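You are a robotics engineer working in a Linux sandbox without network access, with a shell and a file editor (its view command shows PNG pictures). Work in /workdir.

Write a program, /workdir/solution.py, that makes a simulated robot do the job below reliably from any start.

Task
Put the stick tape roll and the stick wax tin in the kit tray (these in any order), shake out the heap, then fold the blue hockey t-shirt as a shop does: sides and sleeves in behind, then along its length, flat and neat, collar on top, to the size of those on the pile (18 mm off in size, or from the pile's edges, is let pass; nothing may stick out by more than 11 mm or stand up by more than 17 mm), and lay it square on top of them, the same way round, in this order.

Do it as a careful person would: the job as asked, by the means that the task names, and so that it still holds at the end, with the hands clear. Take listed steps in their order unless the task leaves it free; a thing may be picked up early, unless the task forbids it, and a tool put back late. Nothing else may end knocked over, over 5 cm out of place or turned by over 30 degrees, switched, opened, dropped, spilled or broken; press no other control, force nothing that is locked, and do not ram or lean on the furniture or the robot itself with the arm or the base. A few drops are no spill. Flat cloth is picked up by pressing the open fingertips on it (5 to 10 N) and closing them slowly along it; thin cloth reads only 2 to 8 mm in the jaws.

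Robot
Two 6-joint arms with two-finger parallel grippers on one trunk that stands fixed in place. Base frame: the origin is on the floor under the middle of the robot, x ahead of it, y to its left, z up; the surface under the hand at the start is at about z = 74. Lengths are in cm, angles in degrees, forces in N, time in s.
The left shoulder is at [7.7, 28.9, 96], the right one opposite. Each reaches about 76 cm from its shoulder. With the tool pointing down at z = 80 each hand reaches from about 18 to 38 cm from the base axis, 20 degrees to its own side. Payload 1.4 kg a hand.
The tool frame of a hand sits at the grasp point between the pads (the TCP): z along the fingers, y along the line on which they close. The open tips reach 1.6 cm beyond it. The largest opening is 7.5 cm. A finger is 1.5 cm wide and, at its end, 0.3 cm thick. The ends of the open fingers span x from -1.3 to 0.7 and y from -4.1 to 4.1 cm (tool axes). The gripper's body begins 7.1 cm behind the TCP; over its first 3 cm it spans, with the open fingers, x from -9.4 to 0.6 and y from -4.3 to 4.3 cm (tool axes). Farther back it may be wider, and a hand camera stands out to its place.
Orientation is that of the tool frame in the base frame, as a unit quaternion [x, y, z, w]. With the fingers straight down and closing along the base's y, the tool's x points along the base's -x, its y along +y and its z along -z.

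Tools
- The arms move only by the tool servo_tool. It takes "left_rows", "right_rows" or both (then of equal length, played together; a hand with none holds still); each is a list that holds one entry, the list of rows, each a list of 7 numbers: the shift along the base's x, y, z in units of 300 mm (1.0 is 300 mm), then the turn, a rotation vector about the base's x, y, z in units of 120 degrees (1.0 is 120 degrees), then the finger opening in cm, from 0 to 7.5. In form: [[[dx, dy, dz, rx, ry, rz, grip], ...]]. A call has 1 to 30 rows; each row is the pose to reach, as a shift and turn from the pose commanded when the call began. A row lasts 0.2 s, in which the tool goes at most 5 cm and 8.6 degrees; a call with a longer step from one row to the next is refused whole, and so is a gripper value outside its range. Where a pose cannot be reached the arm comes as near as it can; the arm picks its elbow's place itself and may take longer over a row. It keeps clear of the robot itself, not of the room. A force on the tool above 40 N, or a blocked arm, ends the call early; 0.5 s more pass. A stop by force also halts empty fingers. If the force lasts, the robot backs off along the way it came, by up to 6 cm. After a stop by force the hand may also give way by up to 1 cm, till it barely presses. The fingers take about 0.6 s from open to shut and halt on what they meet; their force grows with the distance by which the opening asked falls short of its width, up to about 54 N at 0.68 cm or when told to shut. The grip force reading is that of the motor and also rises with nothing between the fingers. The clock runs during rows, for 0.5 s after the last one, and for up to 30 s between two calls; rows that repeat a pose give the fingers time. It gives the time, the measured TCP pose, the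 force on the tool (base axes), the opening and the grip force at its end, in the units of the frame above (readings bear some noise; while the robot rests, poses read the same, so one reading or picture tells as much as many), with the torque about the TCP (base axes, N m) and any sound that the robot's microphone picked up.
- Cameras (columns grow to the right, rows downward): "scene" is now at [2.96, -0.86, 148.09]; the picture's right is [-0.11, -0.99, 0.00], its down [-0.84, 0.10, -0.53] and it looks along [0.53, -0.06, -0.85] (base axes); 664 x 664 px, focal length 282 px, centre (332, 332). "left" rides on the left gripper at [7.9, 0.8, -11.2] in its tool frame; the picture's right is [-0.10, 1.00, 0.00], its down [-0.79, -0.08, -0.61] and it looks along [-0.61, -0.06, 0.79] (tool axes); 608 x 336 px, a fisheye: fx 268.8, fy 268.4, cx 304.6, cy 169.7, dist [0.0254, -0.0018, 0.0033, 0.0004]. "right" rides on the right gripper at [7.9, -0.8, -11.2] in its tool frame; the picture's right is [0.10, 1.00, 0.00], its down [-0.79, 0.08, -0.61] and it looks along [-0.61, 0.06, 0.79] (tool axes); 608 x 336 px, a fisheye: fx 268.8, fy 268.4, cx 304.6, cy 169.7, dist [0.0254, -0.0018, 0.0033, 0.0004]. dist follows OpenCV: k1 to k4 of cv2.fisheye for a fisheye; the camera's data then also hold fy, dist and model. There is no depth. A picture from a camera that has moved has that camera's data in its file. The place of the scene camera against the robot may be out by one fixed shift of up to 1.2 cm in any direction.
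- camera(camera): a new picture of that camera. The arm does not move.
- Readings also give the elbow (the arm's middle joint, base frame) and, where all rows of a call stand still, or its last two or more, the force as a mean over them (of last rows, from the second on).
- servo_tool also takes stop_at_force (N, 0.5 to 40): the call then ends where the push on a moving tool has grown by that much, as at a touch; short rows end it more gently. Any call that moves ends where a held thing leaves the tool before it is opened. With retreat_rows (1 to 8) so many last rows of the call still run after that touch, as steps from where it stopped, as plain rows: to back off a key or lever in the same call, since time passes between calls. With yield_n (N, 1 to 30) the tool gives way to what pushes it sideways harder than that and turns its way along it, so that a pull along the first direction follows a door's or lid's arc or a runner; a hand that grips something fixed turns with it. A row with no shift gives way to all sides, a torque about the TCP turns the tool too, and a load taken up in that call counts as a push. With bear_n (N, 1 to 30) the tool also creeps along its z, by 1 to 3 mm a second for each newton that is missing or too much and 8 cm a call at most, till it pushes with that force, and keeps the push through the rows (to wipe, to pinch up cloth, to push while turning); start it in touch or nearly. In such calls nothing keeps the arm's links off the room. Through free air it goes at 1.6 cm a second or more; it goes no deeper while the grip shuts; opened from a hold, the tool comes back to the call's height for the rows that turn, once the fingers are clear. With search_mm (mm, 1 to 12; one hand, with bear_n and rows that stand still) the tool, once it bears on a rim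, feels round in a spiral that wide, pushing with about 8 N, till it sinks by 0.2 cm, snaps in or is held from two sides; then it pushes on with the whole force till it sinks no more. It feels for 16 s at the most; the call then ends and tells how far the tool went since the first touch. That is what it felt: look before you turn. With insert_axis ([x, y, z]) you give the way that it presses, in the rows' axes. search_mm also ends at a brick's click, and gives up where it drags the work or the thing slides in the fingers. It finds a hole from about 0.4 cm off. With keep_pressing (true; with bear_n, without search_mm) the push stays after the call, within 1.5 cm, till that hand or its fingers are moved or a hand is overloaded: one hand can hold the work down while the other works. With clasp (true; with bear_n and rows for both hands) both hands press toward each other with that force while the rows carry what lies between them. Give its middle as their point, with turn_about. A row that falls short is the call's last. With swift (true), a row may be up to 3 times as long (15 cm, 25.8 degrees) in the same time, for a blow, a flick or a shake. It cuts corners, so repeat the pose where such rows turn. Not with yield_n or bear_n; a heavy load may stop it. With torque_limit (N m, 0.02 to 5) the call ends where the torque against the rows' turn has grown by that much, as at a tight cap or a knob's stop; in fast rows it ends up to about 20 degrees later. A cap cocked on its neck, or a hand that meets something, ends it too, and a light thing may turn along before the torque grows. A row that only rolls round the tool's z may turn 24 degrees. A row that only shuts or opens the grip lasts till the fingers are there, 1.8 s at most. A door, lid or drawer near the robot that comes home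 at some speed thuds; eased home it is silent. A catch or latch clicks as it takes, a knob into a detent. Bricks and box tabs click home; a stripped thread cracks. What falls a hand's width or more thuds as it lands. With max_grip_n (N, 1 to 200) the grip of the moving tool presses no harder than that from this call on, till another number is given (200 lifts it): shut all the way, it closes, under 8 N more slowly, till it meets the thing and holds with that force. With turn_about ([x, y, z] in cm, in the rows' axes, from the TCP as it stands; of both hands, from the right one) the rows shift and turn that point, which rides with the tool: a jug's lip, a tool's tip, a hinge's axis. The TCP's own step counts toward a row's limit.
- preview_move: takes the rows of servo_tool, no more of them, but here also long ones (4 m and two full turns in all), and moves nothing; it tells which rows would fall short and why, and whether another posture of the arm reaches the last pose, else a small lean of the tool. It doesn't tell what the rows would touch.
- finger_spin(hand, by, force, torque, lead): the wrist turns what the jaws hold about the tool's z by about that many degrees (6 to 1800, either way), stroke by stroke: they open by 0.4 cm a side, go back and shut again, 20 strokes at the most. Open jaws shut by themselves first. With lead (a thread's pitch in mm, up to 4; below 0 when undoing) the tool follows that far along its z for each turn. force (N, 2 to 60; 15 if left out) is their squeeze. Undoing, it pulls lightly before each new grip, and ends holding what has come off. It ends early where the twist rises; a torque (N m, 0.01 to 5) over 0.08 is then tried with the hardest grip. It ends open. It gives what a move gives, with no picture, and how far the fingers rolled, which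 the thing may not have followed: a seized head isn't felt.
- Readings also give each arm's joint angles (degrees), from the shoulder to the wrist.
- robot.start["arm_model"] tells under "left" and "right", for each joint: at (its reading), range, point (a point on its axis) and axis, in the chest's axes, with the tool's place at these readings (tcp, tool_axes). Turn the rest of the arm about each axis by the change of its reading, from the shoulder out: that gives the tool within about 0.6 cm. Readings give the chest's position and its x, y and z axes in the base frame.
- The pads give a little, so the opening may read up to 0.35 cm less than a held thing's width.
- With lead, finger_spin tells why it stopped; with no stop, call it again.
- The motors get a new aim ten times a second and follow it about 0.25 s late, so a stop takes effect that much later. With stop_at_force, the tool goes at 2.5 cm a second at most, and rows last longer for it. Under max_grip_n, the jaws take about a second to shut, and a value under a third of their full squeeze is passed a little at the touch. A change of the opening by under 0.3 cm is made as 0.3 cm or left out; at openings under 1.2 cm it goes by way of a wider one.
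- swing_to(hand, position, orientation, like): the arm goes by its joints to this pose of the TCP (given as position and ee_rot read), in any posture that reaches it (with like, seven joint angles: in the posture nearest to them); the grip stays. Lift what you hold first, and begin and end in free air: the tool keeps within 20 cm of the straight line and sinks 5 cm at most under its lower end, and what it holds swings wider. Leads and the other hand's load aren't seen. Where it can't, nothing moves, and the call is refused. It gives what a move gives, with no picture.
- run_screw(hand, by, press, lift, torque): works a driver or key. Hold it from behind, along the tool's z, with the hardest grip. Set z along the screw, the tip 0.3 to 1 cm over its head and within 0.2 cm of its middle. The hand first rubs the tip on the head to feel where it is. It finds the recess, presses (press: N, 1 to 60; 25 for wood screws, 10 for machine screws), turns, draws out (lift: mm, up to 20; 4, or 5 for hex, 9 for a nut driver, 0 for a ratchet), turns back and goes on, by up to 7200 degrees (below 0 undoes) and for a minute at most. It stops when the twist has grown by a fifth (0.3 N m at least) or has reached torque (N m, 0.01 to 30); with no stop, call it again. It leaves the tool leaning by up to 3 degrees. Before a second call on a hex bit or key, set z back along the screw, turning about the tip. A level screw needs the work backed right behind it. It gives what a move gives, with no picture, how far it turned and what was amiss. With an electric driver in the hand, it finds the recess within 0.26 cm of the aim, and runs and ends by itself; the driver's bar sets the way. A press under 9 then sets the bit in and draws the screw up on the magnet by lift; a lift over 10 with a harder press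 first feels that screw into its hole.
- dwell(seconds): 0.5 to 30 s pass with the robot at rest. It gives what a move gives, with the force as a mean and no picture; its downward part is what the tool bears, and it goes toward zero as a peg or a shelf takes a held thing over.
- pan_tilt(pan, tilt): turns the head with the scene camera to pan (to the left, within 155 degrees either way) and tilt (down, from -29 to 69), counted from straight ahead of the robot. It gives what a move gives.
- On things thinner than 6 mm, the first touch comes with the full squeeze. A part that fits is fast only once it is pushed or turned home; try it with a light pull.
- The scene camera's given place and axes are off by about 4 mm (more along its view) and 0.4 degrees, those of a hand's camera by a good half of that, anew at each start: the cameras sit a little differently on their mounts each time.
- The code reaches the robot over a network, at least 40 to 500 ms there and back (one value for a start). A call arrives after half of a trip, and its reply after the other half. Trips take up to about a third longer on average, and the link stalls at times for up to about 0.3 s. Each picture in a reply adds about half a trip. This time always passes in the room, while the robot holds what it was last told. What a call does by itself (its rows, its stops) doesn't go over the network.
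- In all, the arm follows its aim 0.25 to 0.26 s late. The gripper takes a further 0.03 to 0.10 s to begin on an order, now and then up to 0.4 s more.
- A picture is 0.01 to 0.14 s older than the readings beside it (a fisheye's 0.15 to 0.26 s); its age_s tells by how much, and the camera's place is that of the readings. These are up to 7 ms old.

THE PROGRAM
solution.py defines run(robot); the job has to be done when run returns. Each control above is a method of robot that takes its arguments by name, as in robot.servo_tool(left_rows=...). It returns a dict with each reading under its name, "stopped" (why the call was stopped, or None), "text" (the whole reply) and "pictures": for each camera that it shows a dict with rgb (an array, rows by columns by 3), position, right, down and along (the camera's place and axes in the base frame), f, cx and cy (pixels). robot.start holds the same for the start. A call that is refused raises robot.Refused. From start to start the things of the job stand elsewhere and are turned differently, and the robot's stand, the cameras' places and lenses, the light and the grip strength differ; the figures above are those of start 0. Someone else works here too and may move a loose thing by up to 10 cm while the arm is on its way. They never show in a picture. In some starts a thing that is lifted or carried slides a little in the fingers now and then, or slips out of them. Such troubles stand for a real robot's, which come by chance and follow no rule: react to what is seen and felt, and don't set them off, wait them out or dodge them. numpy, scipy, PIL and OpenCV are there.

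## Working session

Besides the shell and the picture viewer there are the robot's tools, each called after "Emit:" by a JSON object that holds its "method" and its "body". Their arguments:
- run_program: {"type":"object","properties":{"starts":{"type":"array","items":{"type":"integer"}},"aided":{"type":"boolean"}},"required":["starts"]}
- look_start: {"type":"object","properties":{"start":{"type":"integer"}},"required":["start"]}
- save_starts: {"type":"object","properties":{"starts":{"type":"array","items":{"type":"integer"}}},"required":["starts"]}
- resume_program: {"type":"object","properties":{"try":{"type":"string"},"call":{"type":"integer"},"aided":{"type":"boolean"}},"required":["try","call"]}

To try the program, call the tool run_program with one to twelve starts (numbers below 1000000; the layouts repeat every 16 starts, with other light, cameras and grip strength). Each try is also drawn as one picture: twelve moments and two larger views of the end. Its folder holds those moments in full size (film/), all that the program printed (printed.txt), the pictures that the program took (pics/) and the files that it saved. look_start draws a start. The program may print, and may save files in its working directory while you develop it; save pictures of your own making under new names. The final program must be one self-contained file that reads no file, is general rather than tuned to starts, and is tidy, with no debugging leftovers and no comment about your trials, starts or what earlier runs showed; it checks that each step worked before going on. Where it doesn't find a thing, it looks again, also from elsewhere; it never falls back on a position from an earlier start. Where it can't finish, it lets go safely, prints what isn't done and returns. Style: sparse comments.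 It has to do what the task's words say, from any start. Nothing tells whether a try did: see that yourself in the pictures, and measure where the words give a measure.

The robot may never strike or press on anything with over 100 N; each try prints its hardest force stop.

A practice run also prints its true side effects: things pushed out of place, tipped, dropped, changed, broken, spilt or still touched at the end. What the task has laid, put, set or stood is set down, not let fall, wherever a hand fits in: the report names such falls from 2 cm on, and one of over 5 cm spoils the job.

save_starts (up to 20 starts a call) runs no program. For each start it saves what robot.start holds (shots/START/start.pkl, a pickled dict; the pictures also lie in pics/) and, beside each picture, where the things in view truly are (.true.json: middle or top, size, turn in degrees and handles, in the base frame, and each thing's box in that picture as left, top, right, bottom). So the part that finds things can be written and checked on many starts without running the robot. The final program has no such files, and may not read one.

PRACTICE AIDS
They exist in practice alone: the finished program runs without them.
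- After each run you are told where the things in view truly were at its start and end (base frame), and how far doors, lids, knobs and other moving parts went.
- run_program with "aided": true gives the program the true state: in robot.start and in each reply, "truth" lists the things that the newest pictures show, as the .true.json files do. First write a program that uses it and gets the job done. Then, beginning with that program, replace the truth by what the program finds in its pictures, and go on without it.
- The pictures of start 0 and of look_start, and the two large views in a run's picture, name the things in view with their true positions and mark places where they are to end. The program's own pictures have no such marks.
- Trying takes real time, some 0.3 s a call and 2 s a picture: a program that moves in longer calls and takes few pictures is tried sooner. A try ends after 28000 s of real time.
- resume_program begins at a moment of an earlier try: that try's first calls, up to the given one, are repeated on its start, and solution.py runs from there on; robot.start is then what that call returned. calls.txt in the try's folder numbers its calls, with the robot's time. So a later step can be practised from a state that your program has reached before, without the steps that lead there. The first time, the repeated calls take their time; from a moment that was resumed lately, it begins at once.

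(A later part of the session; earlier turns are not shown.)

View /workdir/v/a.png

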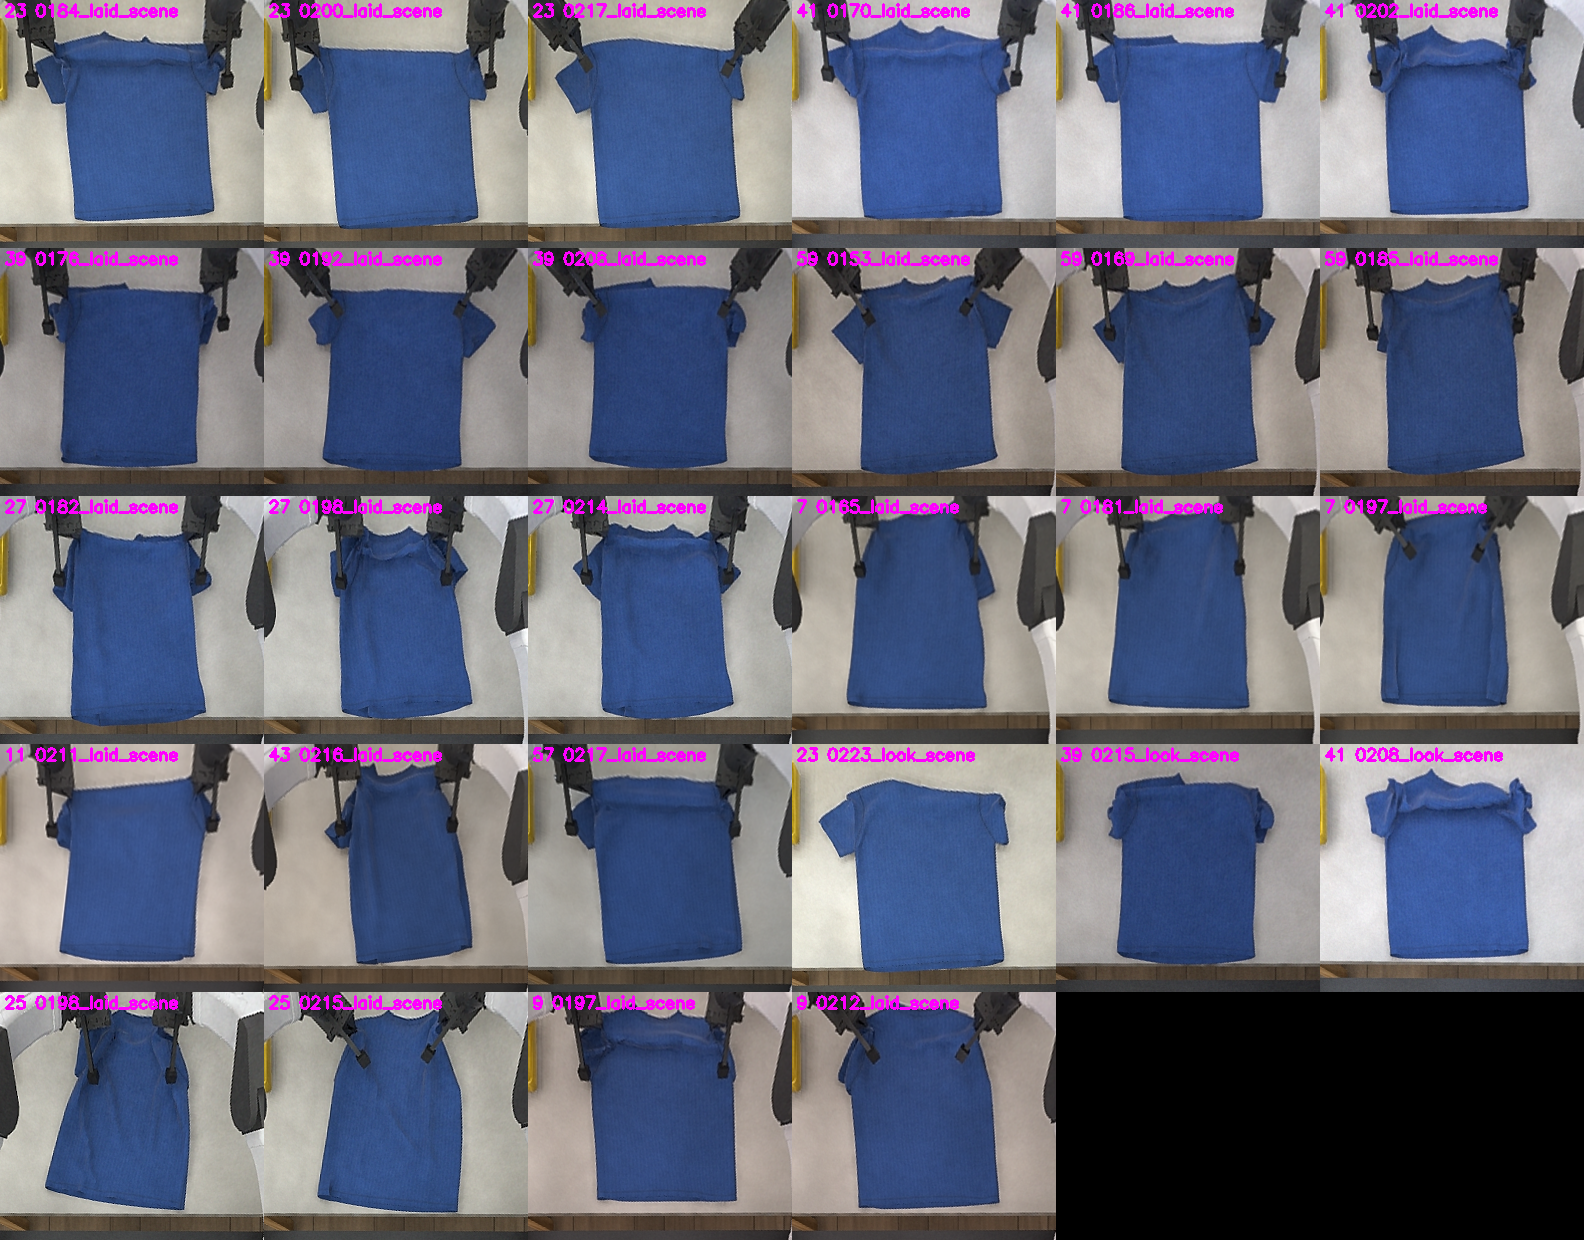

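```bash
cd /workdir; grep -HE 'PTS hung|^HELD|PTS laid' runs/028_start{32,40,42,46,71,73,38}/log.txt | sed 's/runs.028_//; s/.log.txt//' | cut -c1-150; RAW="(200,170,470,440)" RES=0.26 BOX="(14,82,-36,32)" python3 dev/show.py 6 $(for s in 32 40 42 46 71 73 38; do ls runs/028_start$s/tags/*hung_scene.png; done)
```

```text
start32:HELD right [ 44.5 -14.9] 0.0
start32:HELD left [45.2 14.7] 0.0
start32:  PTS hung t=288 hR(36.1,-15.2,82.0) hL(39.9,13.9,81.1) sL(42.5,13.2,111.8) sR(42.3,-21.0,112.0) nk(48.0,-2.6,123.4) top 124.6
start32:  PTS laid t=296 hR(29.9,-20.5,75.5) hL(28.0,12.9,75.5) sL(62.2,19.8,75.6) sR(64.9,-26.0,75.7) nk(74.0,-2.7,74.8) top 76.8
start40:HELD right [ 44.2 -14. ] -0.0
start40:HELD left [44.9 14.6] -0.0
start40:  PTS hung t=314 hR(40.8,-16.9,80.7) hL(42.5,14.4,82.1) sL(43.2,15.4,113.2) sR(39.8,-16.9,110.4) nk(48.1,-3.8,122.9) top 123.9
start40:  PTS laid t=323 hR(29.1,-19.1,74.5) hL(27.6,14.6,75.1) sL(61.9,19.4,74.2) sR(59.8,-22.5,76.1) nk(73.7,-3.1,75.3) top 77.5
start42:HELD right [ 44.6 -12.9] -0.0
start42:HELD left [45.1 15.2] 0.0
start42:  PTS hung t=238 hR(39.5,-16.8,83.4) hL(41.3,15.7,84.6) sL(39.3,12.5,114.0) sR(39.2,-15.7,112.6) nk(47.5,-3.2,123.6) top 125.6
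start42:  PTS laid t=246 hR(26.7,-21.8,75.5) hL(24.3,11.9,74.5) sL(54.7,13.9,76.0) sR(56.3,-20.8,76.7) nk(68.9,-3.5,74.7) top 78.0
start42:  PTS hung t=254 hR(37.9,-18.0,85.4) hL(40.5,15.3,85.9) sL(42.2,10.9,115.0) sR(41.6,-15.0,113.4) nk(47.6,-3.4,123.1) top 127.0
start42:  PTS laid t=263 hR(27.0,-22.3,75.5) hL(24.5,11.8,74.4) sL(54.6,11.6,75.6) sR(56.0,-17.9,75.3) nk(68.1,-3.4,74.5) top 78.0
start42:HELD left [44.1 13.8] 0.0
start42:HELD right [ 44.6 -14.1] 0.0
start42:  PTS hung t=494 hR(37.8,-20.0,83.3) hL(41.5,10.9,83.9) sL(46.0,12.6,113.7) sR(45.2,-17.7,112.2) nk(46.5,-2.5,126.4) top 128.1
start42:  PTS laid t=502 hR(24.9,-21.3,74.7) hL(24.8,11.3,75.1) sL(59.6,12.5,74.1) sR(56.4,-20.8,74.7) nk(69.9,-2.6,77.7) top 78.8
start42:  PTS hung t=509 hR(38.9,-18.2,84.2) hL(40.6,12.6,84.6) sL(46.2,10.8,115.3) sR(43.8,-17.4,113.4) nk(46.9,-2.5,125.2) top 127.1
start42:  PTS laid t=518 hR(24.6,-20.3,74.2) hL(24.5,11.5,74.9) sL(59.6,14.9,74.1) sR(56.2,-19.2,74.1) nk(69.7,-2.7,77.5) top 78.8
start46:HELD right [ 44.4 -14.2] 0.0
start46:HELD left [44.  14.5] -0.0
start46:  PTS hung t=214 hR(34.6,-13.2,82.9) hL(42.5,14.9,85.5) sL(39.8,13.1,114.2) sR(45.9,-17.0,111.7) nk(47.6,-4.1,123.5) top 125.3
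start46:  PTS laid t=221 hR(29.5,-17.7,74.9) hL(30.5,13.9,74.2) sL(60.9,15.5,76.1) sR(63.3,-18.2,75.0) nk(73.3,-4.4,74.8) top 78.2
start46:  PTS hung t=228 hR(36.0,-14.0,83.7) hL(42.4,15.2,87.2) sL(42.0,10.6,115.3) sR(44.6,-16.1,112.5) nk(47.9,-4.7,123.0) top 126.3
start46:  PTS laid t=236 hR(29.8,-18.5,74.9) hL(30.3,12.4,74.2) sL(59.9,12.4,76.4) sR(60.5,-19.4,75.3) nk(72.8,-4.4,74.5) top 78.2
start46:HELD right [ 44.  -13.8] 0.0
start46:HELD left [44.4 13.9] 0.0
start46:  PTS hung t=328 hR(36.9,-11.3,81.7) hL(41.7,15.0,85.1) sL(39.7,12.6,112.6) sR(45.8,-16.9,111.5) nk(46.5,-3.7,125.4) top 125.9
start46:  PTS laid t=336 hR(28.9,-17.0,75.3) hL(28.4,12.1,74.2) sL(59.4,16.4,75.6) sR(59.9,-19.3,74.7) nk(73.6,-4.0,76.2) top 77.6
start46:  PTS hung t=343 hR(36.8,-10.5,82.3) hL(40.4,16.3,86.6) sL(41.1,12.0,114.3) sR(43.1,-15.9,112.1) nk(46.9,-4.0,125.5) top 126.4
start46:  PTS laid t=351 hR(29.0,-18.1,74.4) hL(28.4,11.4,74.2) sL(59.3,16.3,76.0) sR(60.9,-21.1,74.9) nk(73.6,-4.0,75.9) top 77.2
start71:HELD right [ 43.6 -15.5] 0.0
start71:HELD left [44.  13.9] 0.0
start71:  PTS hung t=165 hR(40.5,-13.7,81.0) hL(35.9,9.3,82.6) sL(43.2,16.6,111.5) sR(41.3,-19.4,112.4) nk(46.9,-2.4,124.9) top 125.9
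start71:  PTS laid t=173 hR(24.0,-16.9,75.3) hL(24.7,15.1,75.8) sL(56.9,19.5,74.1) sR(57.1,-23.3,76.1) nk(70.4,-2.7,75.4) top 77.0
start73:HELD left [43.4 14.8] 0.0
start73:HELD right [ 44.8 -14.8] 0.0
start73:  PTS hung t=213 hR(37.7,-21.5,84.4) hL(40.6,9.6,82.9) sL(40.8,15.0,113.8) sR(44.6,-17.6,114.0) nk(47.2,-1.9,126.2) top 126.8
start73:  PTS laid t=221 hR(24.9,-20.4,75.1) hL(25.1,10.7,74.2) sL(59.5,19.4,76.2) sR(55.9,-16.8,74.3) nk(71.1,-1.9,75.5) top 78.0
start73:  PTS hung t=228 hR(32.9,-18.7,86.4) hL(40.9,9.4,83.4) sL(41.6,11.0,113.9) sR(44.4,-16.6,115.2) nk(48.2,-1.1,124.1) top 126.5
start73:  PTS laid t=237 hR(24.7,-19.1,75.1) hL(25.7,13.6,74.2) sL(57.6,16.2,76.3) sR(56.5,-15.3,74.3) nk(69.9,-1.2,74.5) top 77.9
start73:HELD left [43.6 15. ] 0.0
start73:HELD right [ 45.1 -15.5] 0.0
start73:  PTS hung t=404 hR(38.9,-20.3,83.8) hL(39.1,9.7,82.8) sL(43.5,14.2,114.3) sR(43.4,-14.8,114.4) nk(48.5,-2.7,125.2) top 126.4
start73:  PTS laid t=412 hR(24.4,-20.6,75.1) hL(25.1,13.6,75.4) sL(61.7,20.1,75.9) sR(58.3,-15.2,75.0) nk(71.0,-2.7,74.5) top 77.8
start73:  PTS hung t=419 hR(34.5,-14.8,85.1) hL(41.2,10.6,83.3) sL(42.7,12.7,114.6) sR(43.3,-15.2,115.5) nk(47.3,-2.4,126.8) top 128.0
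start73:  PTS laid t=428 hR(24.4,-19.9,75.3) hL(25.5,14.9,74.8) sL(59.6,18.1,76.6) sR(57.6,-15.7,75.1) nk(70.7,-2.7,74.6) top 77.6
start73:HELD left [44.2 14.2] 0.0
start73:HELD right [ 44.2 -15.2] 0.0
start73:  PTS hung t=542 hR(36.2,-18.9,85.6) hL(42.4,6.4,81.3) sL(44.4,16.0,113.0) sR(43.9,-14.8,114.2) nk(48.1,-2.1,124.7) top 126.4
start38:HELD left [44.4 15.2] -0.0
start38:HELD right [ 45.  -14.2] 0.0
start38:  PTS hung t=436 hR(35.8,-18.4,81.0) hL(40.8,11.7,80.1) sL(40.8,12.7,111.5) sR(46.9,-19.4,113.6) nk(47.6,-2.2,124.0) top 124.3
start38:  PTS laid t=443 hR(27.7,-17.5,74.6) hL(29.4,13.8,74.4) sL(60.9,14.9,76.1) sR(63.9,-20.3,74.1) nk(74.5,-2.5,74.9) top 76.6
```

View /workdir/v/a.png

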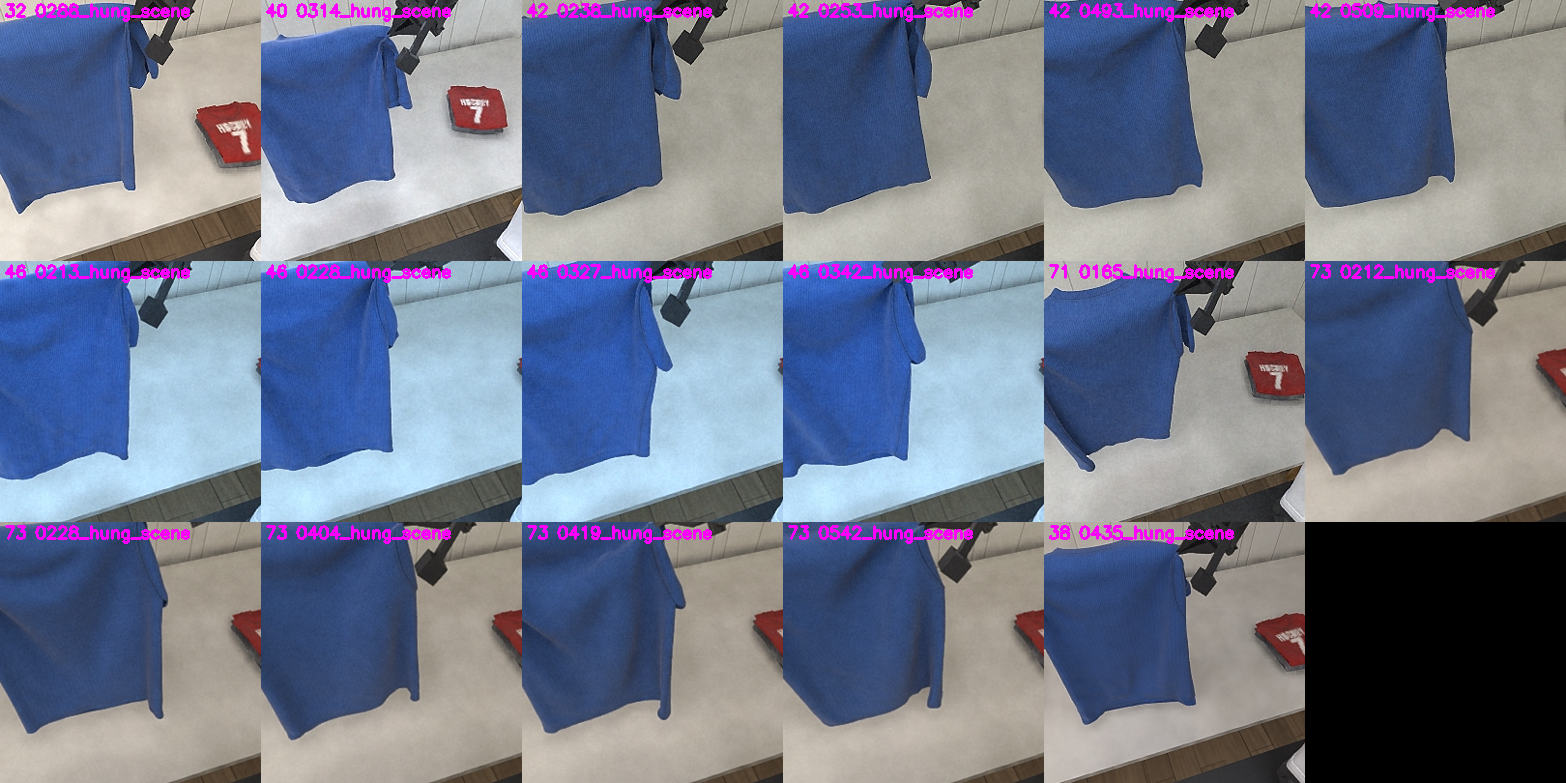

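```bash
cd /workdir; RES=0.2 BOX="(14,82,-36,32)" python3 dev/show.py 5 runs/028_start42/tags/0{269,270,310,311,349,350,408,409}_look_scene.png runs/028_start73/tags/0{243,244,278,279,314,315}_look_scene.png 2>/dev/null; ls runs/028_start{42,46,73}/tags/*look_scene.png | tr '\n' ' ' | sed 's/runs.028_//g'; awk '/MARK spread/{n++} n>=2' runs/028_start46/log.txt | grep -E 'MARK|TROUBLE|LAID|FIT|BODY|parts|flap|place|first|PTS (look|held|drawn|laid|hopped|apart)|closed|MISS|TIME|outline' | cut -c1-170 | tail -48
```

```text
start42/tags/0068_look_scene.png start42/tags/0094_look_scene.png start42/tags/0201_look_scene.png start42/tags/0269_look_scene.png start42/tags/0311_look_scene.png start42/tags/0349_look_scene.png start42/tags/0409_look_scene.png start42/tags/0457_look_scene.png start42/tags/0525_look_scene.png start46/tags/0089_look_scene.png start46/tags/0181_look_scene.png start46/tags/0243_look_scene.png start46/tags/0289_look_scene.png start46/tags/0357_look_scene.png start46/tags/0389_look_scene.png start46/tags/0427_look_scene.png start46/tags/0456_look_scene.png start46/tags/0505_look_scene.png start46/tags/0517_look_scene.png start46/tags/0528_look_scene.png start46/tags/0540_look_scene.png start73/tags/0057_look_scene.png start73/tags/0078_look_scene.png start73/tags/0167_look_scene.png start73/tags/0243_look_scene.png start73/tags/0278_look_scene.png start73/tags/0315_look_scene.png start73/tags/0360_look_scene.png start73/tags/0434_look_scene.png start73/tags/0511_look_scene.png BODY [23.5 -6.8] 2.5 0.74 sleeves [10.3  6.9] hem 34.25 collar 4.07
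MARK fold_first_side 262
place [23.8 -1. ] 10.0 ('right', 'left') 63.65 without the tray 63.65
  parts [0. 0.] 0.0 [ 0.7 -2.2] 5.75
  outline right at [29.3 10.4] was [-0.9 -0.5] now [-0.7  0.6] misfit 0.08 pitch 0.0 yaw 28.25
  outline right at [29.3 10.4] was [-0.7  0.6] now [-1.4  0.2] misfit 0.08 pitch 0.0 yaw 28.25
  outline right at [29.3 10.4] was [-1.2  0.2] now [-1.  -0.2] misfit 0.07 pitch 0.0 yaw 28.25
closed   t=474.0 real=4653 right tip [28.8 10.  74.4] cmd [28.8 10.1 74.4] F [-3.0, -3.0, 7.1] w 0.21 gf 55.3 
  outline left at [60.6 19.6] was [-0.5 -0.3] now [-1.7 -0.3] misfit 0.05 pitch 24.0 yaw 19.0
  outline left at [60.6 19.6] was [-1.4 -0.1] now [-0.9 -0. ] misfit 0.08 pitch 24.0 yaw 19.0
  outline left at [60.6 19.6] was [-1.  -0.1] now [-1.5 -0.2] misfit 0.08 pitch 24.0 yaw 19.0
closed   t=488.8 real=4830 left tip [60.6 18.9 73.7] cmd [60.6 18.8 73.7] F [-3.9, 1.5, 8.3] w 0.19 gf 55.1 
  PTS drawn t=492 hR(26.9,-15.9,75.1) hL(25.4,13.0,80.7) sL(57.1,27.5,84.5) sR(63.9,-19.8,75.2) nk(67.3,7.3,74.2) top 85.0
  flap right held 7.36 14.86 aim 9.0 flap 4.0 wide 0.36 hem 4.65 tip [29.3  5.9 76.9] floor 0.17 pitch -0.83
  flap left held 38.77 23.21 aim 9.0 flap 11.5 wide 1.21 hem 4.65 tip [61.2  3.7 76.7] floor -0.3 pitch 31.58
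  flap right held 7.36 14.86 aim 9.0 flap 3.25 wide 1.11 hem 7.9 tip [32.7  6.7 76.8] floor 0.17 pitch -0.83
  flap left held 38.77 23.21 aim 9.0 flap 12.25 wide 0.46 hem 7.9 tip [64.4  1.8 75.5] floor -0.3 pitch 39.12
  PTS held t=498 hR(26.8,-15.7,74.9) hL(30.2,5.9,76.2) sL(65.3,1.3,77.5) sR(63.9,-19.9,75.2) nk(68.9,5.9,74.2) top 77.5
  PTS look t=505 hR(26.8,-15.7,74.9) hL(30.5,6.0,76.4) sL(65.7,1.0,77.1) sR(63.9,-19.9,75.2) nk(68.9,6.0,74.2) top 77.2
FIT 1 [23.5  1.2] 7.75 0.5 [7.15000000000001, 7.000000000000011]
MARK fold_second_side 294
   first [nan 7.1 7.1 7.2 6.8 6.4 6.1 5.7 6.4 6.7 6.8 7.1 7.  7.5 7.9 6.8] [11.1 11.6]
  parts [0. 0.] 0.0 [0.3 0.2] 3.0
  outline left at [ 29.3 -14.2] was [-0.9 -0.2] now [-0.9 -0.2] misfit 9.0 pitch 0.0 yaw 22.75
TROUBLE the t-shirt is not where it was
  PTS look t=517 hR(26.8,-15.7,74.9) hL(30.5,6.0,76.4) sL(65.7,1.0,77.1) sR(63.9,-19.9,75.2) nk(68.9,6.0,74.2) top 77.2
FIT 1 [23.5  1.3] 7.75 0.5 [7.000000000000011, 6.95000000000001]
MARK fold_second_side 299
   first [nan 7.  7.  7.  6.7 6.4 6.  5.6 6.3 6.7 6.7 7.  6.9 7.4 7.9 6.7] [11.3 11.6]
  parts [0. 0.] 0.0 [0.3 0.1] 3.25
  outline left at [ 29.3 -14.2] was [-0.9 -0.2] now [-0.9 -0.2] misfit 9.0 pitch 0.0 yaw 22.75
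TROUBLE the t-shirt is not where it was
  PTS look t=529 hR(26.8,-15.7,74.9) hL(30.5,6.0,76.4) sL(65.7,1.0,77.1) sR(63.9,-19.9,75.2) nk(68.9,6.0,74.2) top 77.2
FIT 1 [23.5  1.3] 7.75 0.5 [7.0500000000000105, 6.95000000000001]
MARK fold_second_side 304
   first [nan 7.  7.1 7.  6.7 6.4 6.  5.7 6.3 6.5 6.7 6.8 6.9 7.4 7.9 6.7] [11.2 11.6]
  parts [0. 0.] 0.0 [0.3 0.1] 3.0
  outline left at [ 29.3 -14.2] was [-0.9 -0.2] now [-0.9 -0.2] misfit 9.0 pitch 0.0 yaw 22.75
TROUBLE the t-shirt is not where it was
  PTS look t=541 hR(26.8,-15.7,74.9) hL(30.5,6.0,76.4) sL(65.7,1.0,77.1) sR(63.9,-19.9,75.2) nk(68.9,6.0,74.2) top 77.2
MARK shake_out 309
  outline left at [67.7 12. ] was [-0.9 -0.2] now [-0.7 -0.7] misfit 0.35 pitch 40.0 yaw 0.81
closed   t=562.5 real=5263 left tip [69.7 10.6 73.8] cmd [69.5 10.6 74.5] F [-0.5, -0.3, 2.2] w 0.53 gf 14.2 
  outline right at [30.8 -3.1] was [-0.9 -0.4] now [-0.7  0. ] misfit 0.23 pitch 0.0 yaw 94.13
  outline right at [30.8 -3.1] was [-0.7  0. ] now [-1.2 -0.5] misfit 0.19 pitch 0.0 yaw 94.13
  outline right at [30.8 -3.1] was [-1.2 -0.4] now [-1.5 -0.5] misfit 0.2 pitch 0.0 yaw 94.13
closed   t=596.4 real=5617 right tip [29.9 -3.3 74.7] cmd [29.7 -3.5 75.2] F [-0.1, -0.6, -0.9] w 0.55 gf 7.4 
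TIME UP
```

```bash
cd /workdir; RES=0.2 BOX="(14,82,-36,32)" python3 dev/show.py 5 runs/028_start42/tags/0{269,311,349,409,525}_look_scene.png runs/028_start73/tags/0{243,278,315,434,511}_look_scene.png runs/028_start46/tags/0{357,389,427,456,505}_look_scene.png runs/028_start32/tags/0{303,304,331,332,367,368,407,408,445,446}_look_scene.png 2>/dev/null || RES=0.2 BOX="(14,82,-36,32)" python3 dev/show.py 5 runs/028_start42/tags/0{269,311,349,409,525}_look_scene.png runs/028_start73/tags/0{243,278,315,434,511}_look_scene.png runs/028_start46/tags/0{357,389,427,456,505}_look_scene.png $(ls runs/028_start32/tags/*look_scene.png | sed -n 3,7p); ls runs/028_start46/pics | tail -24 | tr '\n' ' '
```

```text
335_left.json 335_left.png 338_scene.json 338_scene.png 340_left.json 340_left.png 352_scene.json 352_scene.png 354_right.json 354_right.png 357_right.json 357_right.png 360_right.json 360_right.png 380_scene.json 380_scene.png 381_scene.json 381_scene.png 384_left.json 384_left.png 387_left.json 387_left.png 394_scene.json 394_scene.png 
```

View /workdir/v/a.png

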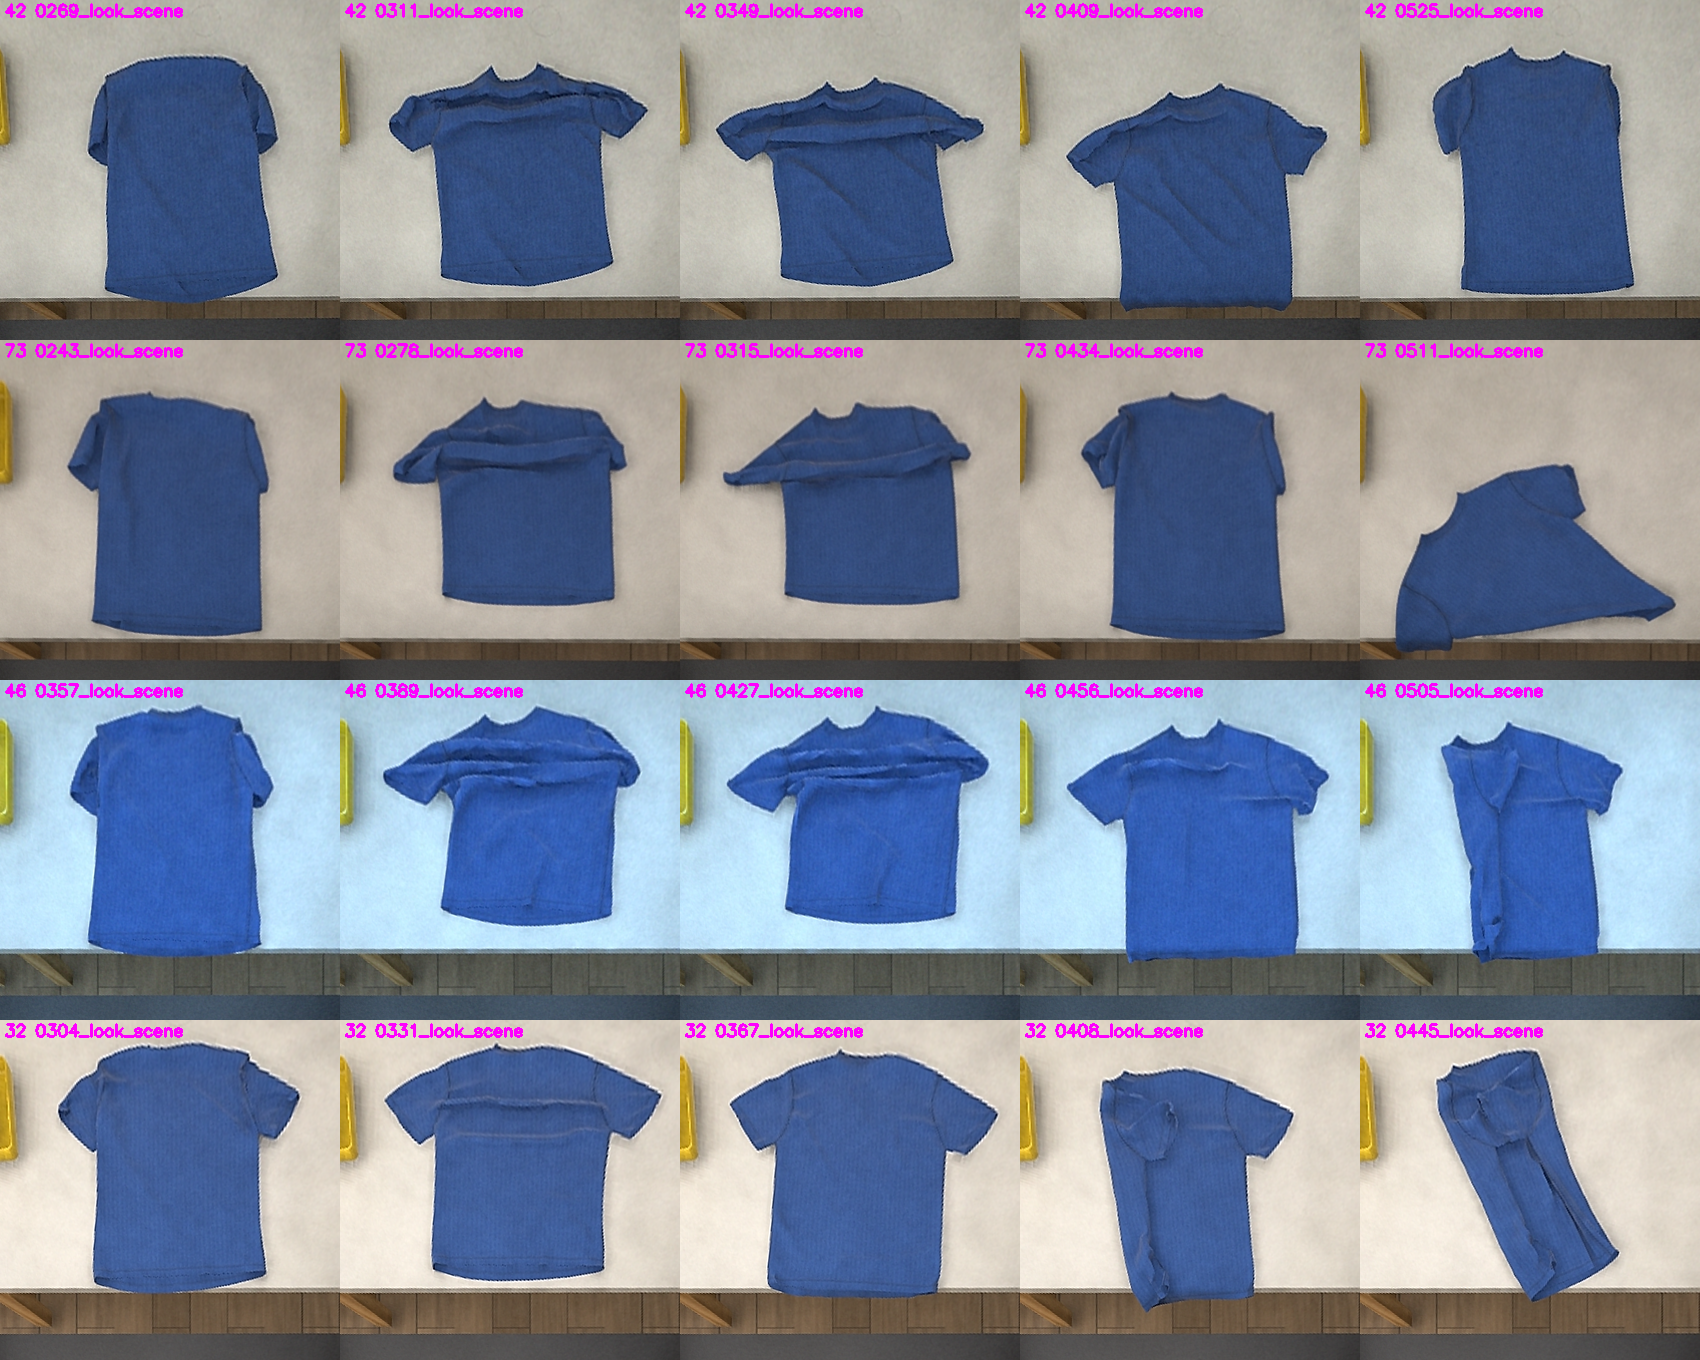

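```bash
cd /workdir; grep -n -A32 '^def spread' runs/027_start41/solution.py | cut -c1-200; for d in runs/026_start*; do echo "$d $(grep -h '^edge' $d/log.txt | sed 's/.*ways/ways/' | cut -c1-60) $(ls $d/tags | grep png | tr '\n' ' ' | sed 's/_scene.png//g')"; done;  for d in runs/025_start*; do echo "$d $(ls $d/tags 2>/dev/null| grep png | tr '\n' ' ' | sed 's/_scene.png//g' | cut -c1-300)"; done
```

```text
1657:def spread(A, view, mask, F):
1658-    """Shakes the t-shirt by its shoulders, hangs it over the table's edge, and draws it up onto its print."""
1659-    held = {}
1660-    for h in sorted(SIDE, key=lambda h: shoulder(F, SIDE[h])[0]):
1661-        inward = -dirv(F.yaw + SIDE[h] * 27)
1662-        pinch(A, h, shoulder(F, SIDE[h]), F.yaw, inward, mask, 3.0, 0.4)
1663-        held[h] = F.local(A.felt_tip(h)[:2] - A.offset[h])
1664-        log('HELD', h, held[h], yaw_of(A.cmd[h][1]) - F.yaw)  # DEV
1665-    span = norm(held['left'] - held['right']) - 1.5
1666-    G, x = Frame((max(A.edge - 2, 22.5), MIDLINE), 0), max(A.edge - 5, 21)
1667-    end = G.o[0] + np.mean([p[0] for p in held.values()])
1668-
1669-    def along(way, twist):
1670-        return {h: ([np.array([x, MIDLINE + s * (span / 2 - d), TABLE + z]) for x, z, d in way], tool(s * twist)) for h, s in SIDE.items()}
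1671-
1672-    for k in range(len(OPT['ways'])):  # DEV
1673-        height, inward, back, twist = way()
1674-        carry(A, {h: (rising(A.tip(h), p), R) for h, ((p,), R) in along([(44, 50, 0)], twist).items()}, 4.5)
1675-        shake(A, SIDE)
1676-        facts(A, 'hung', True); log('WAY', way(), 'span', span)  # DEV
1677-        carry(A, along([(x + 2, 48, 0), (x, 42, 0), (x, height + 16, 0), (A.edge + 6, height + 1, 0)], twist), 4.5)
1678-        carry(A, along([(end - back, height, 0)], twist), 3.0)
1679-        facts(A, 'high', True)  # DEV
1680-        carry(A, along([(end, 2.2, inward)], twist), 2.0)
1681-        facts(A, 'laid', True); state(A, 'left', 'laid'); state(A, 'right', 'laid'); COUNT['laid'] = COUNT.get('laid', 0) + 1  # DEV
1682-    let_go(A, {h: (1.5, 0) for h in SIDE})
1683-    return G
1684-
1685-
1686-def diagonal_from_flat(A, view, mask, F):  # DEV
1687-    if clear_tray(A): return None  # DEV
1688-    hand = OPT['tip']; s = SIDE[hand]  # DEV
1689-    tip = min(corners_of(mask), key=lambda p: norm(p - F(38.6, s * 27.4)))  # DEV
runs/026_start100  
runs/025_start1 0070_look 0099_look 0146_drawn 0153_held 0160_look 
runs/025_start11 0070_look 0094_look 0133_taut 0139_yoke 0143_yoke2 0145_mid 0148_laid 0154_look 
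runs/025_start17 0093_look 0135_drawn 0142_held 0149_look 
runs/025_start23 0057_look 0078_look 0115_taut 0125_taut 0131_across 0138_change 
runs/025_start25 0058_look 0083_look 
runs/025_start27 0053_look 0073_look 
runs/025_start33 0068_look 0097_look 0142_drawn 0149_held 0156_look 
runs/025_start39 0055_look 0080_look 0123_taut 0133_taut 0139_across 0145_change 
runs/025_start41 0054_look 0074_look 0123_taut 0128_yoke 0132_yoke2 
runs/025_start43 0061_look 0085_look 
runs/025_start7 0054_look 0076_look 0114_taut 0119_yoke 0123_yoke2 0126_mid 0129_laid 0135_look 
runs/025_start9 0051_look 0069_look 0117_taut 0122_yoke 0125_yoke2 ls: cannot access 'runs/026_start100/tags': No such file or directory
```

```bash
cd /workdir; grep -n -A26 '^def spread\|^def lay_out' runs/025_start7/solution.py | cut -c1-200 | head -60; RES=0.2 BOX="(14,82,-36,32)" python3 dev/show.py 5 runs/025_start11/tags/0{139_yoke,143_yoke2,145_mid,148_laid,154_look}_scene.png runs/025_start7/tags/0{119_yoke,123_yoke2,126_mid,129_laid,135_look}_scene.png  $(ls runs/027_start41/tags/*{high,laid}_scene.png | sort | sed -n '1,2p;5,6p') runs/027_start41/tags/0208_look_scene.png $(ls runs/027_start23/tags/*{high,laid}_scene.png | sort | sed -n '1,2p') $(ls runs/027_start57/tags/*{high,laid}_scene.png | sort | sed -n '1,2p')
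```

```text
1636:def spread(A, span):
1637-    """Lays the yoke out ahead while the body hangs over the table's edge, then draws the body up onto its print."""
1638-    up, far, near, slack, height, step = way()
1639-    x, G = max(A.edge - 6, 20), Frame((max(A.edge - 2, 22.5), MIDLINE), 0)
1640-
1641-    def low(x):
1642-        return {h: ([np.array([x + A.offset[h][0], MIDLINE + s * (span - slack) / 2, TABLE + A.floor[h] + height])], tool(0))
1643-                for h, s in SIDE.items()}
1644-
1645-    carry(A, abreast(span - 2, [(x + 2, 44), (x, 38), (x, 22), (A.edge + 5, up + 2), (A.edge + far, up)]), 4.0)
1646-    facts(A, 'yoke', True); log('WAY', way())  # DEV
1647-    carry(A, abreast(span - slack, [(A.edge + far - 1.5, 0.65 * up), (max(A.edge + near, 23) + 2, height + 2)]), 2.5)
1648-    carry(A, low(max(A.edge + near, 23)), 2.5)
1649-    facts(A, 'yoke2', True); state(A, 'left', 'yoke'); state(A, 'right', 'yoke')  # DEV
1650-    carry(A, low(A.edge + 20), step)  # DEV
1651-    facts(A, 'mid', True)  # DEV
1652-    carry(A, low(G.o[0] + 38.5), step)
1653-    facts(A, 'laid', True); state(A, 'left', 'laid'); state(A, 'right', 'laid'); COUNT['laid'] = COUNT.get('laid', 0) + 1  # DEV
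1654-    let_go(A, {h: (0, 2.2 * s) for h, s in SIDE.items()})
1655-    return G
1656-
1657-
1658-def sleeve_tips(A, mask, F):
1659-    """The corners of the outline at the sleeves' tips, if both are there and within reach."""
1660-    corners = corners_of(mask)
1661-    tips = {h: min(corners, key=lambda p: norm(p - F(38.6, s * 27.4)), default=F.o) for h, s in SIDE.items()}
1662-    return tips if all(norm(tips[h] - F(38.6, s * 27.4)) < 6 and reaches(A, h, mask, tips[h]) for h, s in SIDE.items()) else None
```

View /workdir/v/a.png

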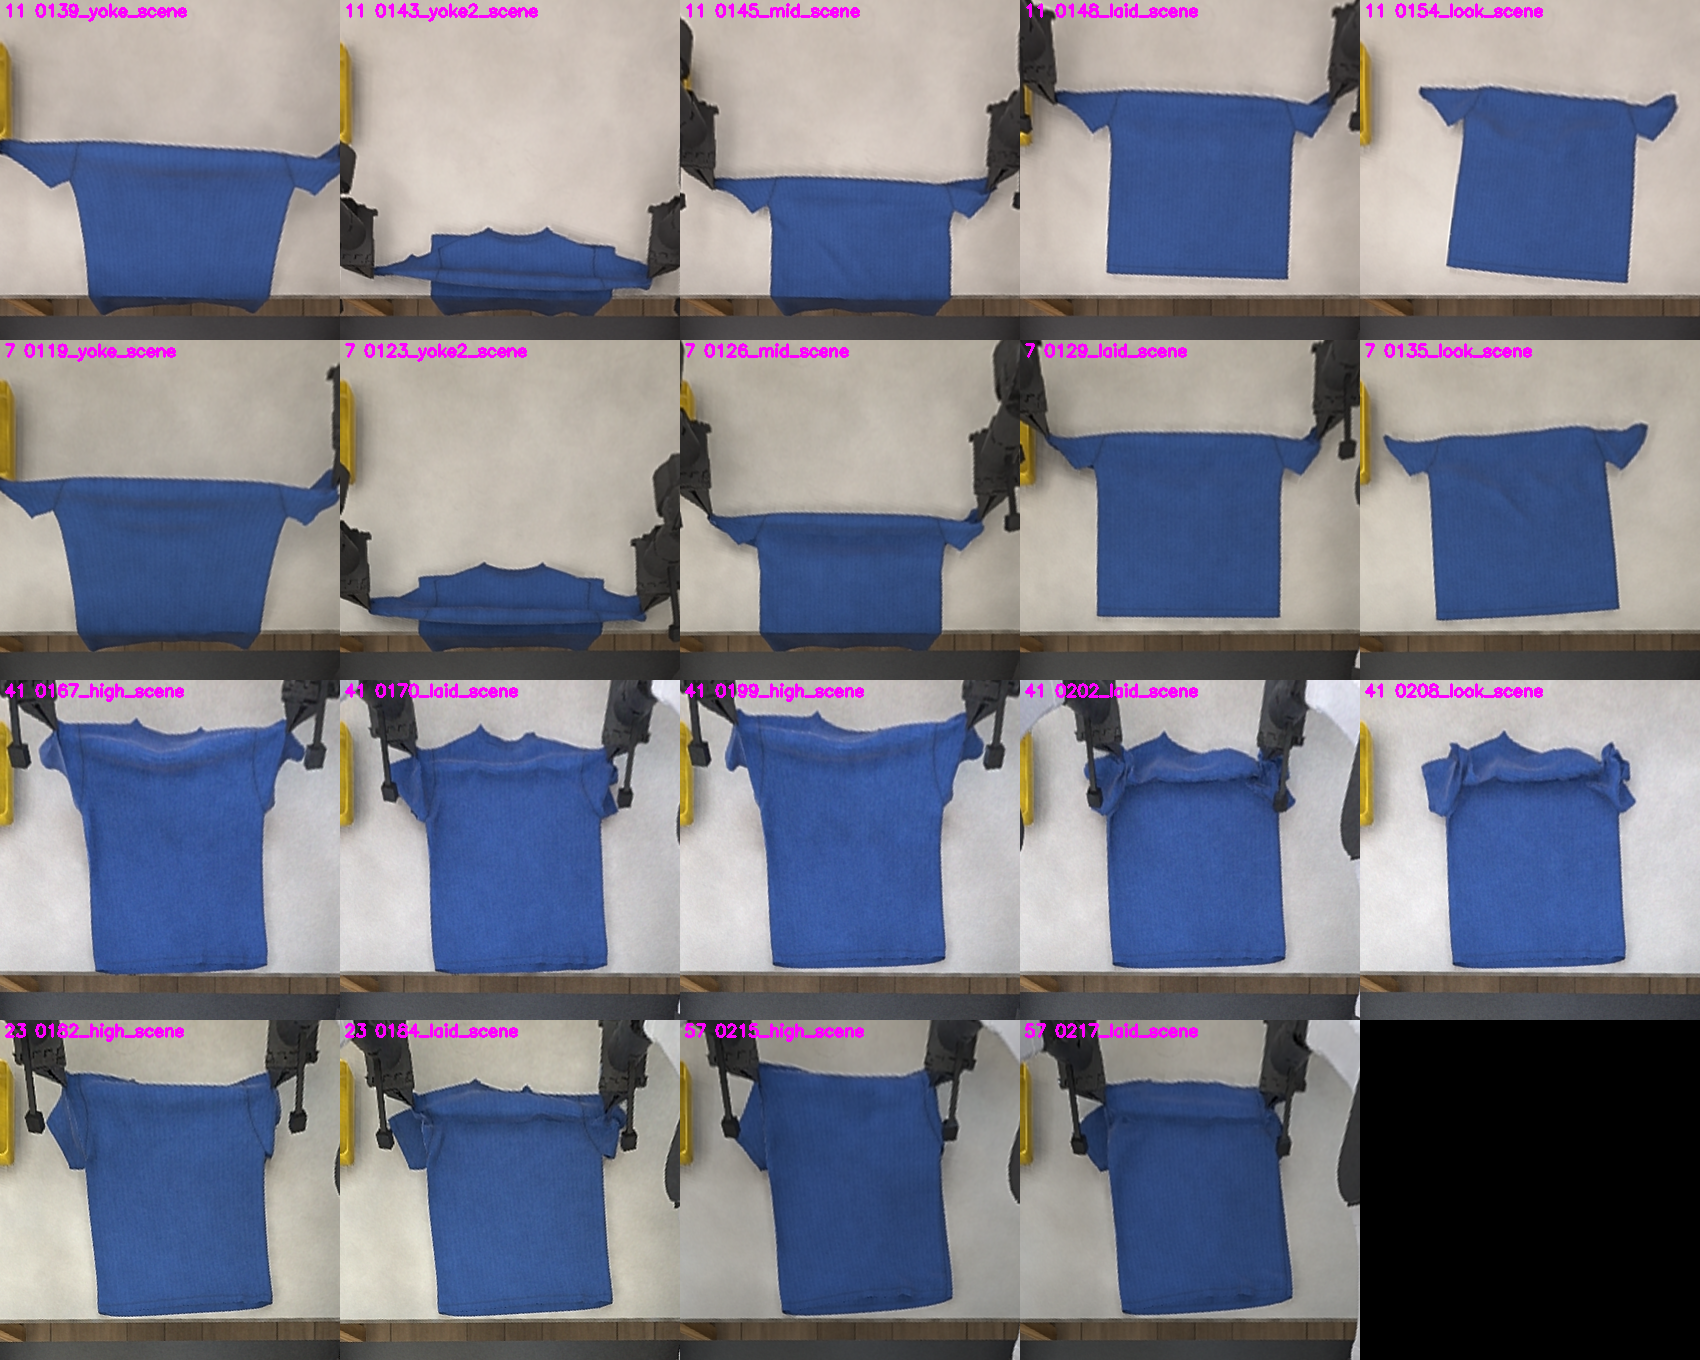

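```bash
cd /workdir; ls runs | sed 's/_start.*//' | sort | uniq -c | tr '\n' ' '; echo; for r in 006 007 008 009 010 011 012 013 014 015 016 017 018 019 020 021 022 023 024; do f=$(ls -d runs/${r}_start* 2>/dev/null | head -1); [ -n "$f" ] && echo "$r: $(ls -d runs/${r}_start* | sed 's/.*start//' | tr '\n' ' ') | $(grep -hE '^def ' $f/solution.py 2>/dev/null | sed 's/def //; s/(.*//' | grep -iE 'lay|hem|spread|hang|flip|drape|heap|shake' | tr '\n' ' ')"; done; ls *.md notes* dev/*.md 2>/dev/null
```

```text
      1 002       1 003       8 004       8 005       4 006       6 007      12 008       6 009       3 010       4 011       4 012       4 013       4 014       1 015       1 016       1 017       1 018      12 019       4 020      12 021      12 022      12 023      12 024      12 025       1 026      12 027      12 028      16 mock 
006: 2 3 4 9  | 
007: 1 11 15 2 4 9  | 
008: 0 1 10 11 13 15 18 2 3 5 6 8  | shake heap 
009: 1 11 18 2 27 8  | shake heap 
010: 2 3 4  | 
011: 1 11 12 2  | hem_corner fold_hem_corner hem_in_sight 
012: 1 11 12 2  | hem_in_sight 
013: 2 3 4 9  | hem_in_sight 
014: 1 11 12 2  | 
015: 2  | 
016: 2  | 
017: 2  | 
018: 2  | 
019: 16 17 18 19 20 21 22 23 24 25 26 27  | 
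020: 11 12 15 9  | 
021: 0 10 12 13 14 2 3 4 5 6 7 8  | place_for_laying shake lay_doubled lay_open shake_out 
022: 0 1 10 12 15 2 3 4 5 7 8 9  | find_hems overhang hem_hold shake hem_in_reach find_the_hem change_hands hang_by_the_hem lay_by_the_hem shake_out 
023: 1 12 13 14 15 2 3 4 5 7 8 9  | overhang hem_hold shake hang_by_the_sleeves lay_by_the_sleeves shake_out 
024: 0 1 10 11 13 15 2 5 6 7 8 9  | overhang hem_hold shake change_hold hang_by_the_sleeves lay_by_the_sleeves spread lay_again shake_out drape hem_pull 
```

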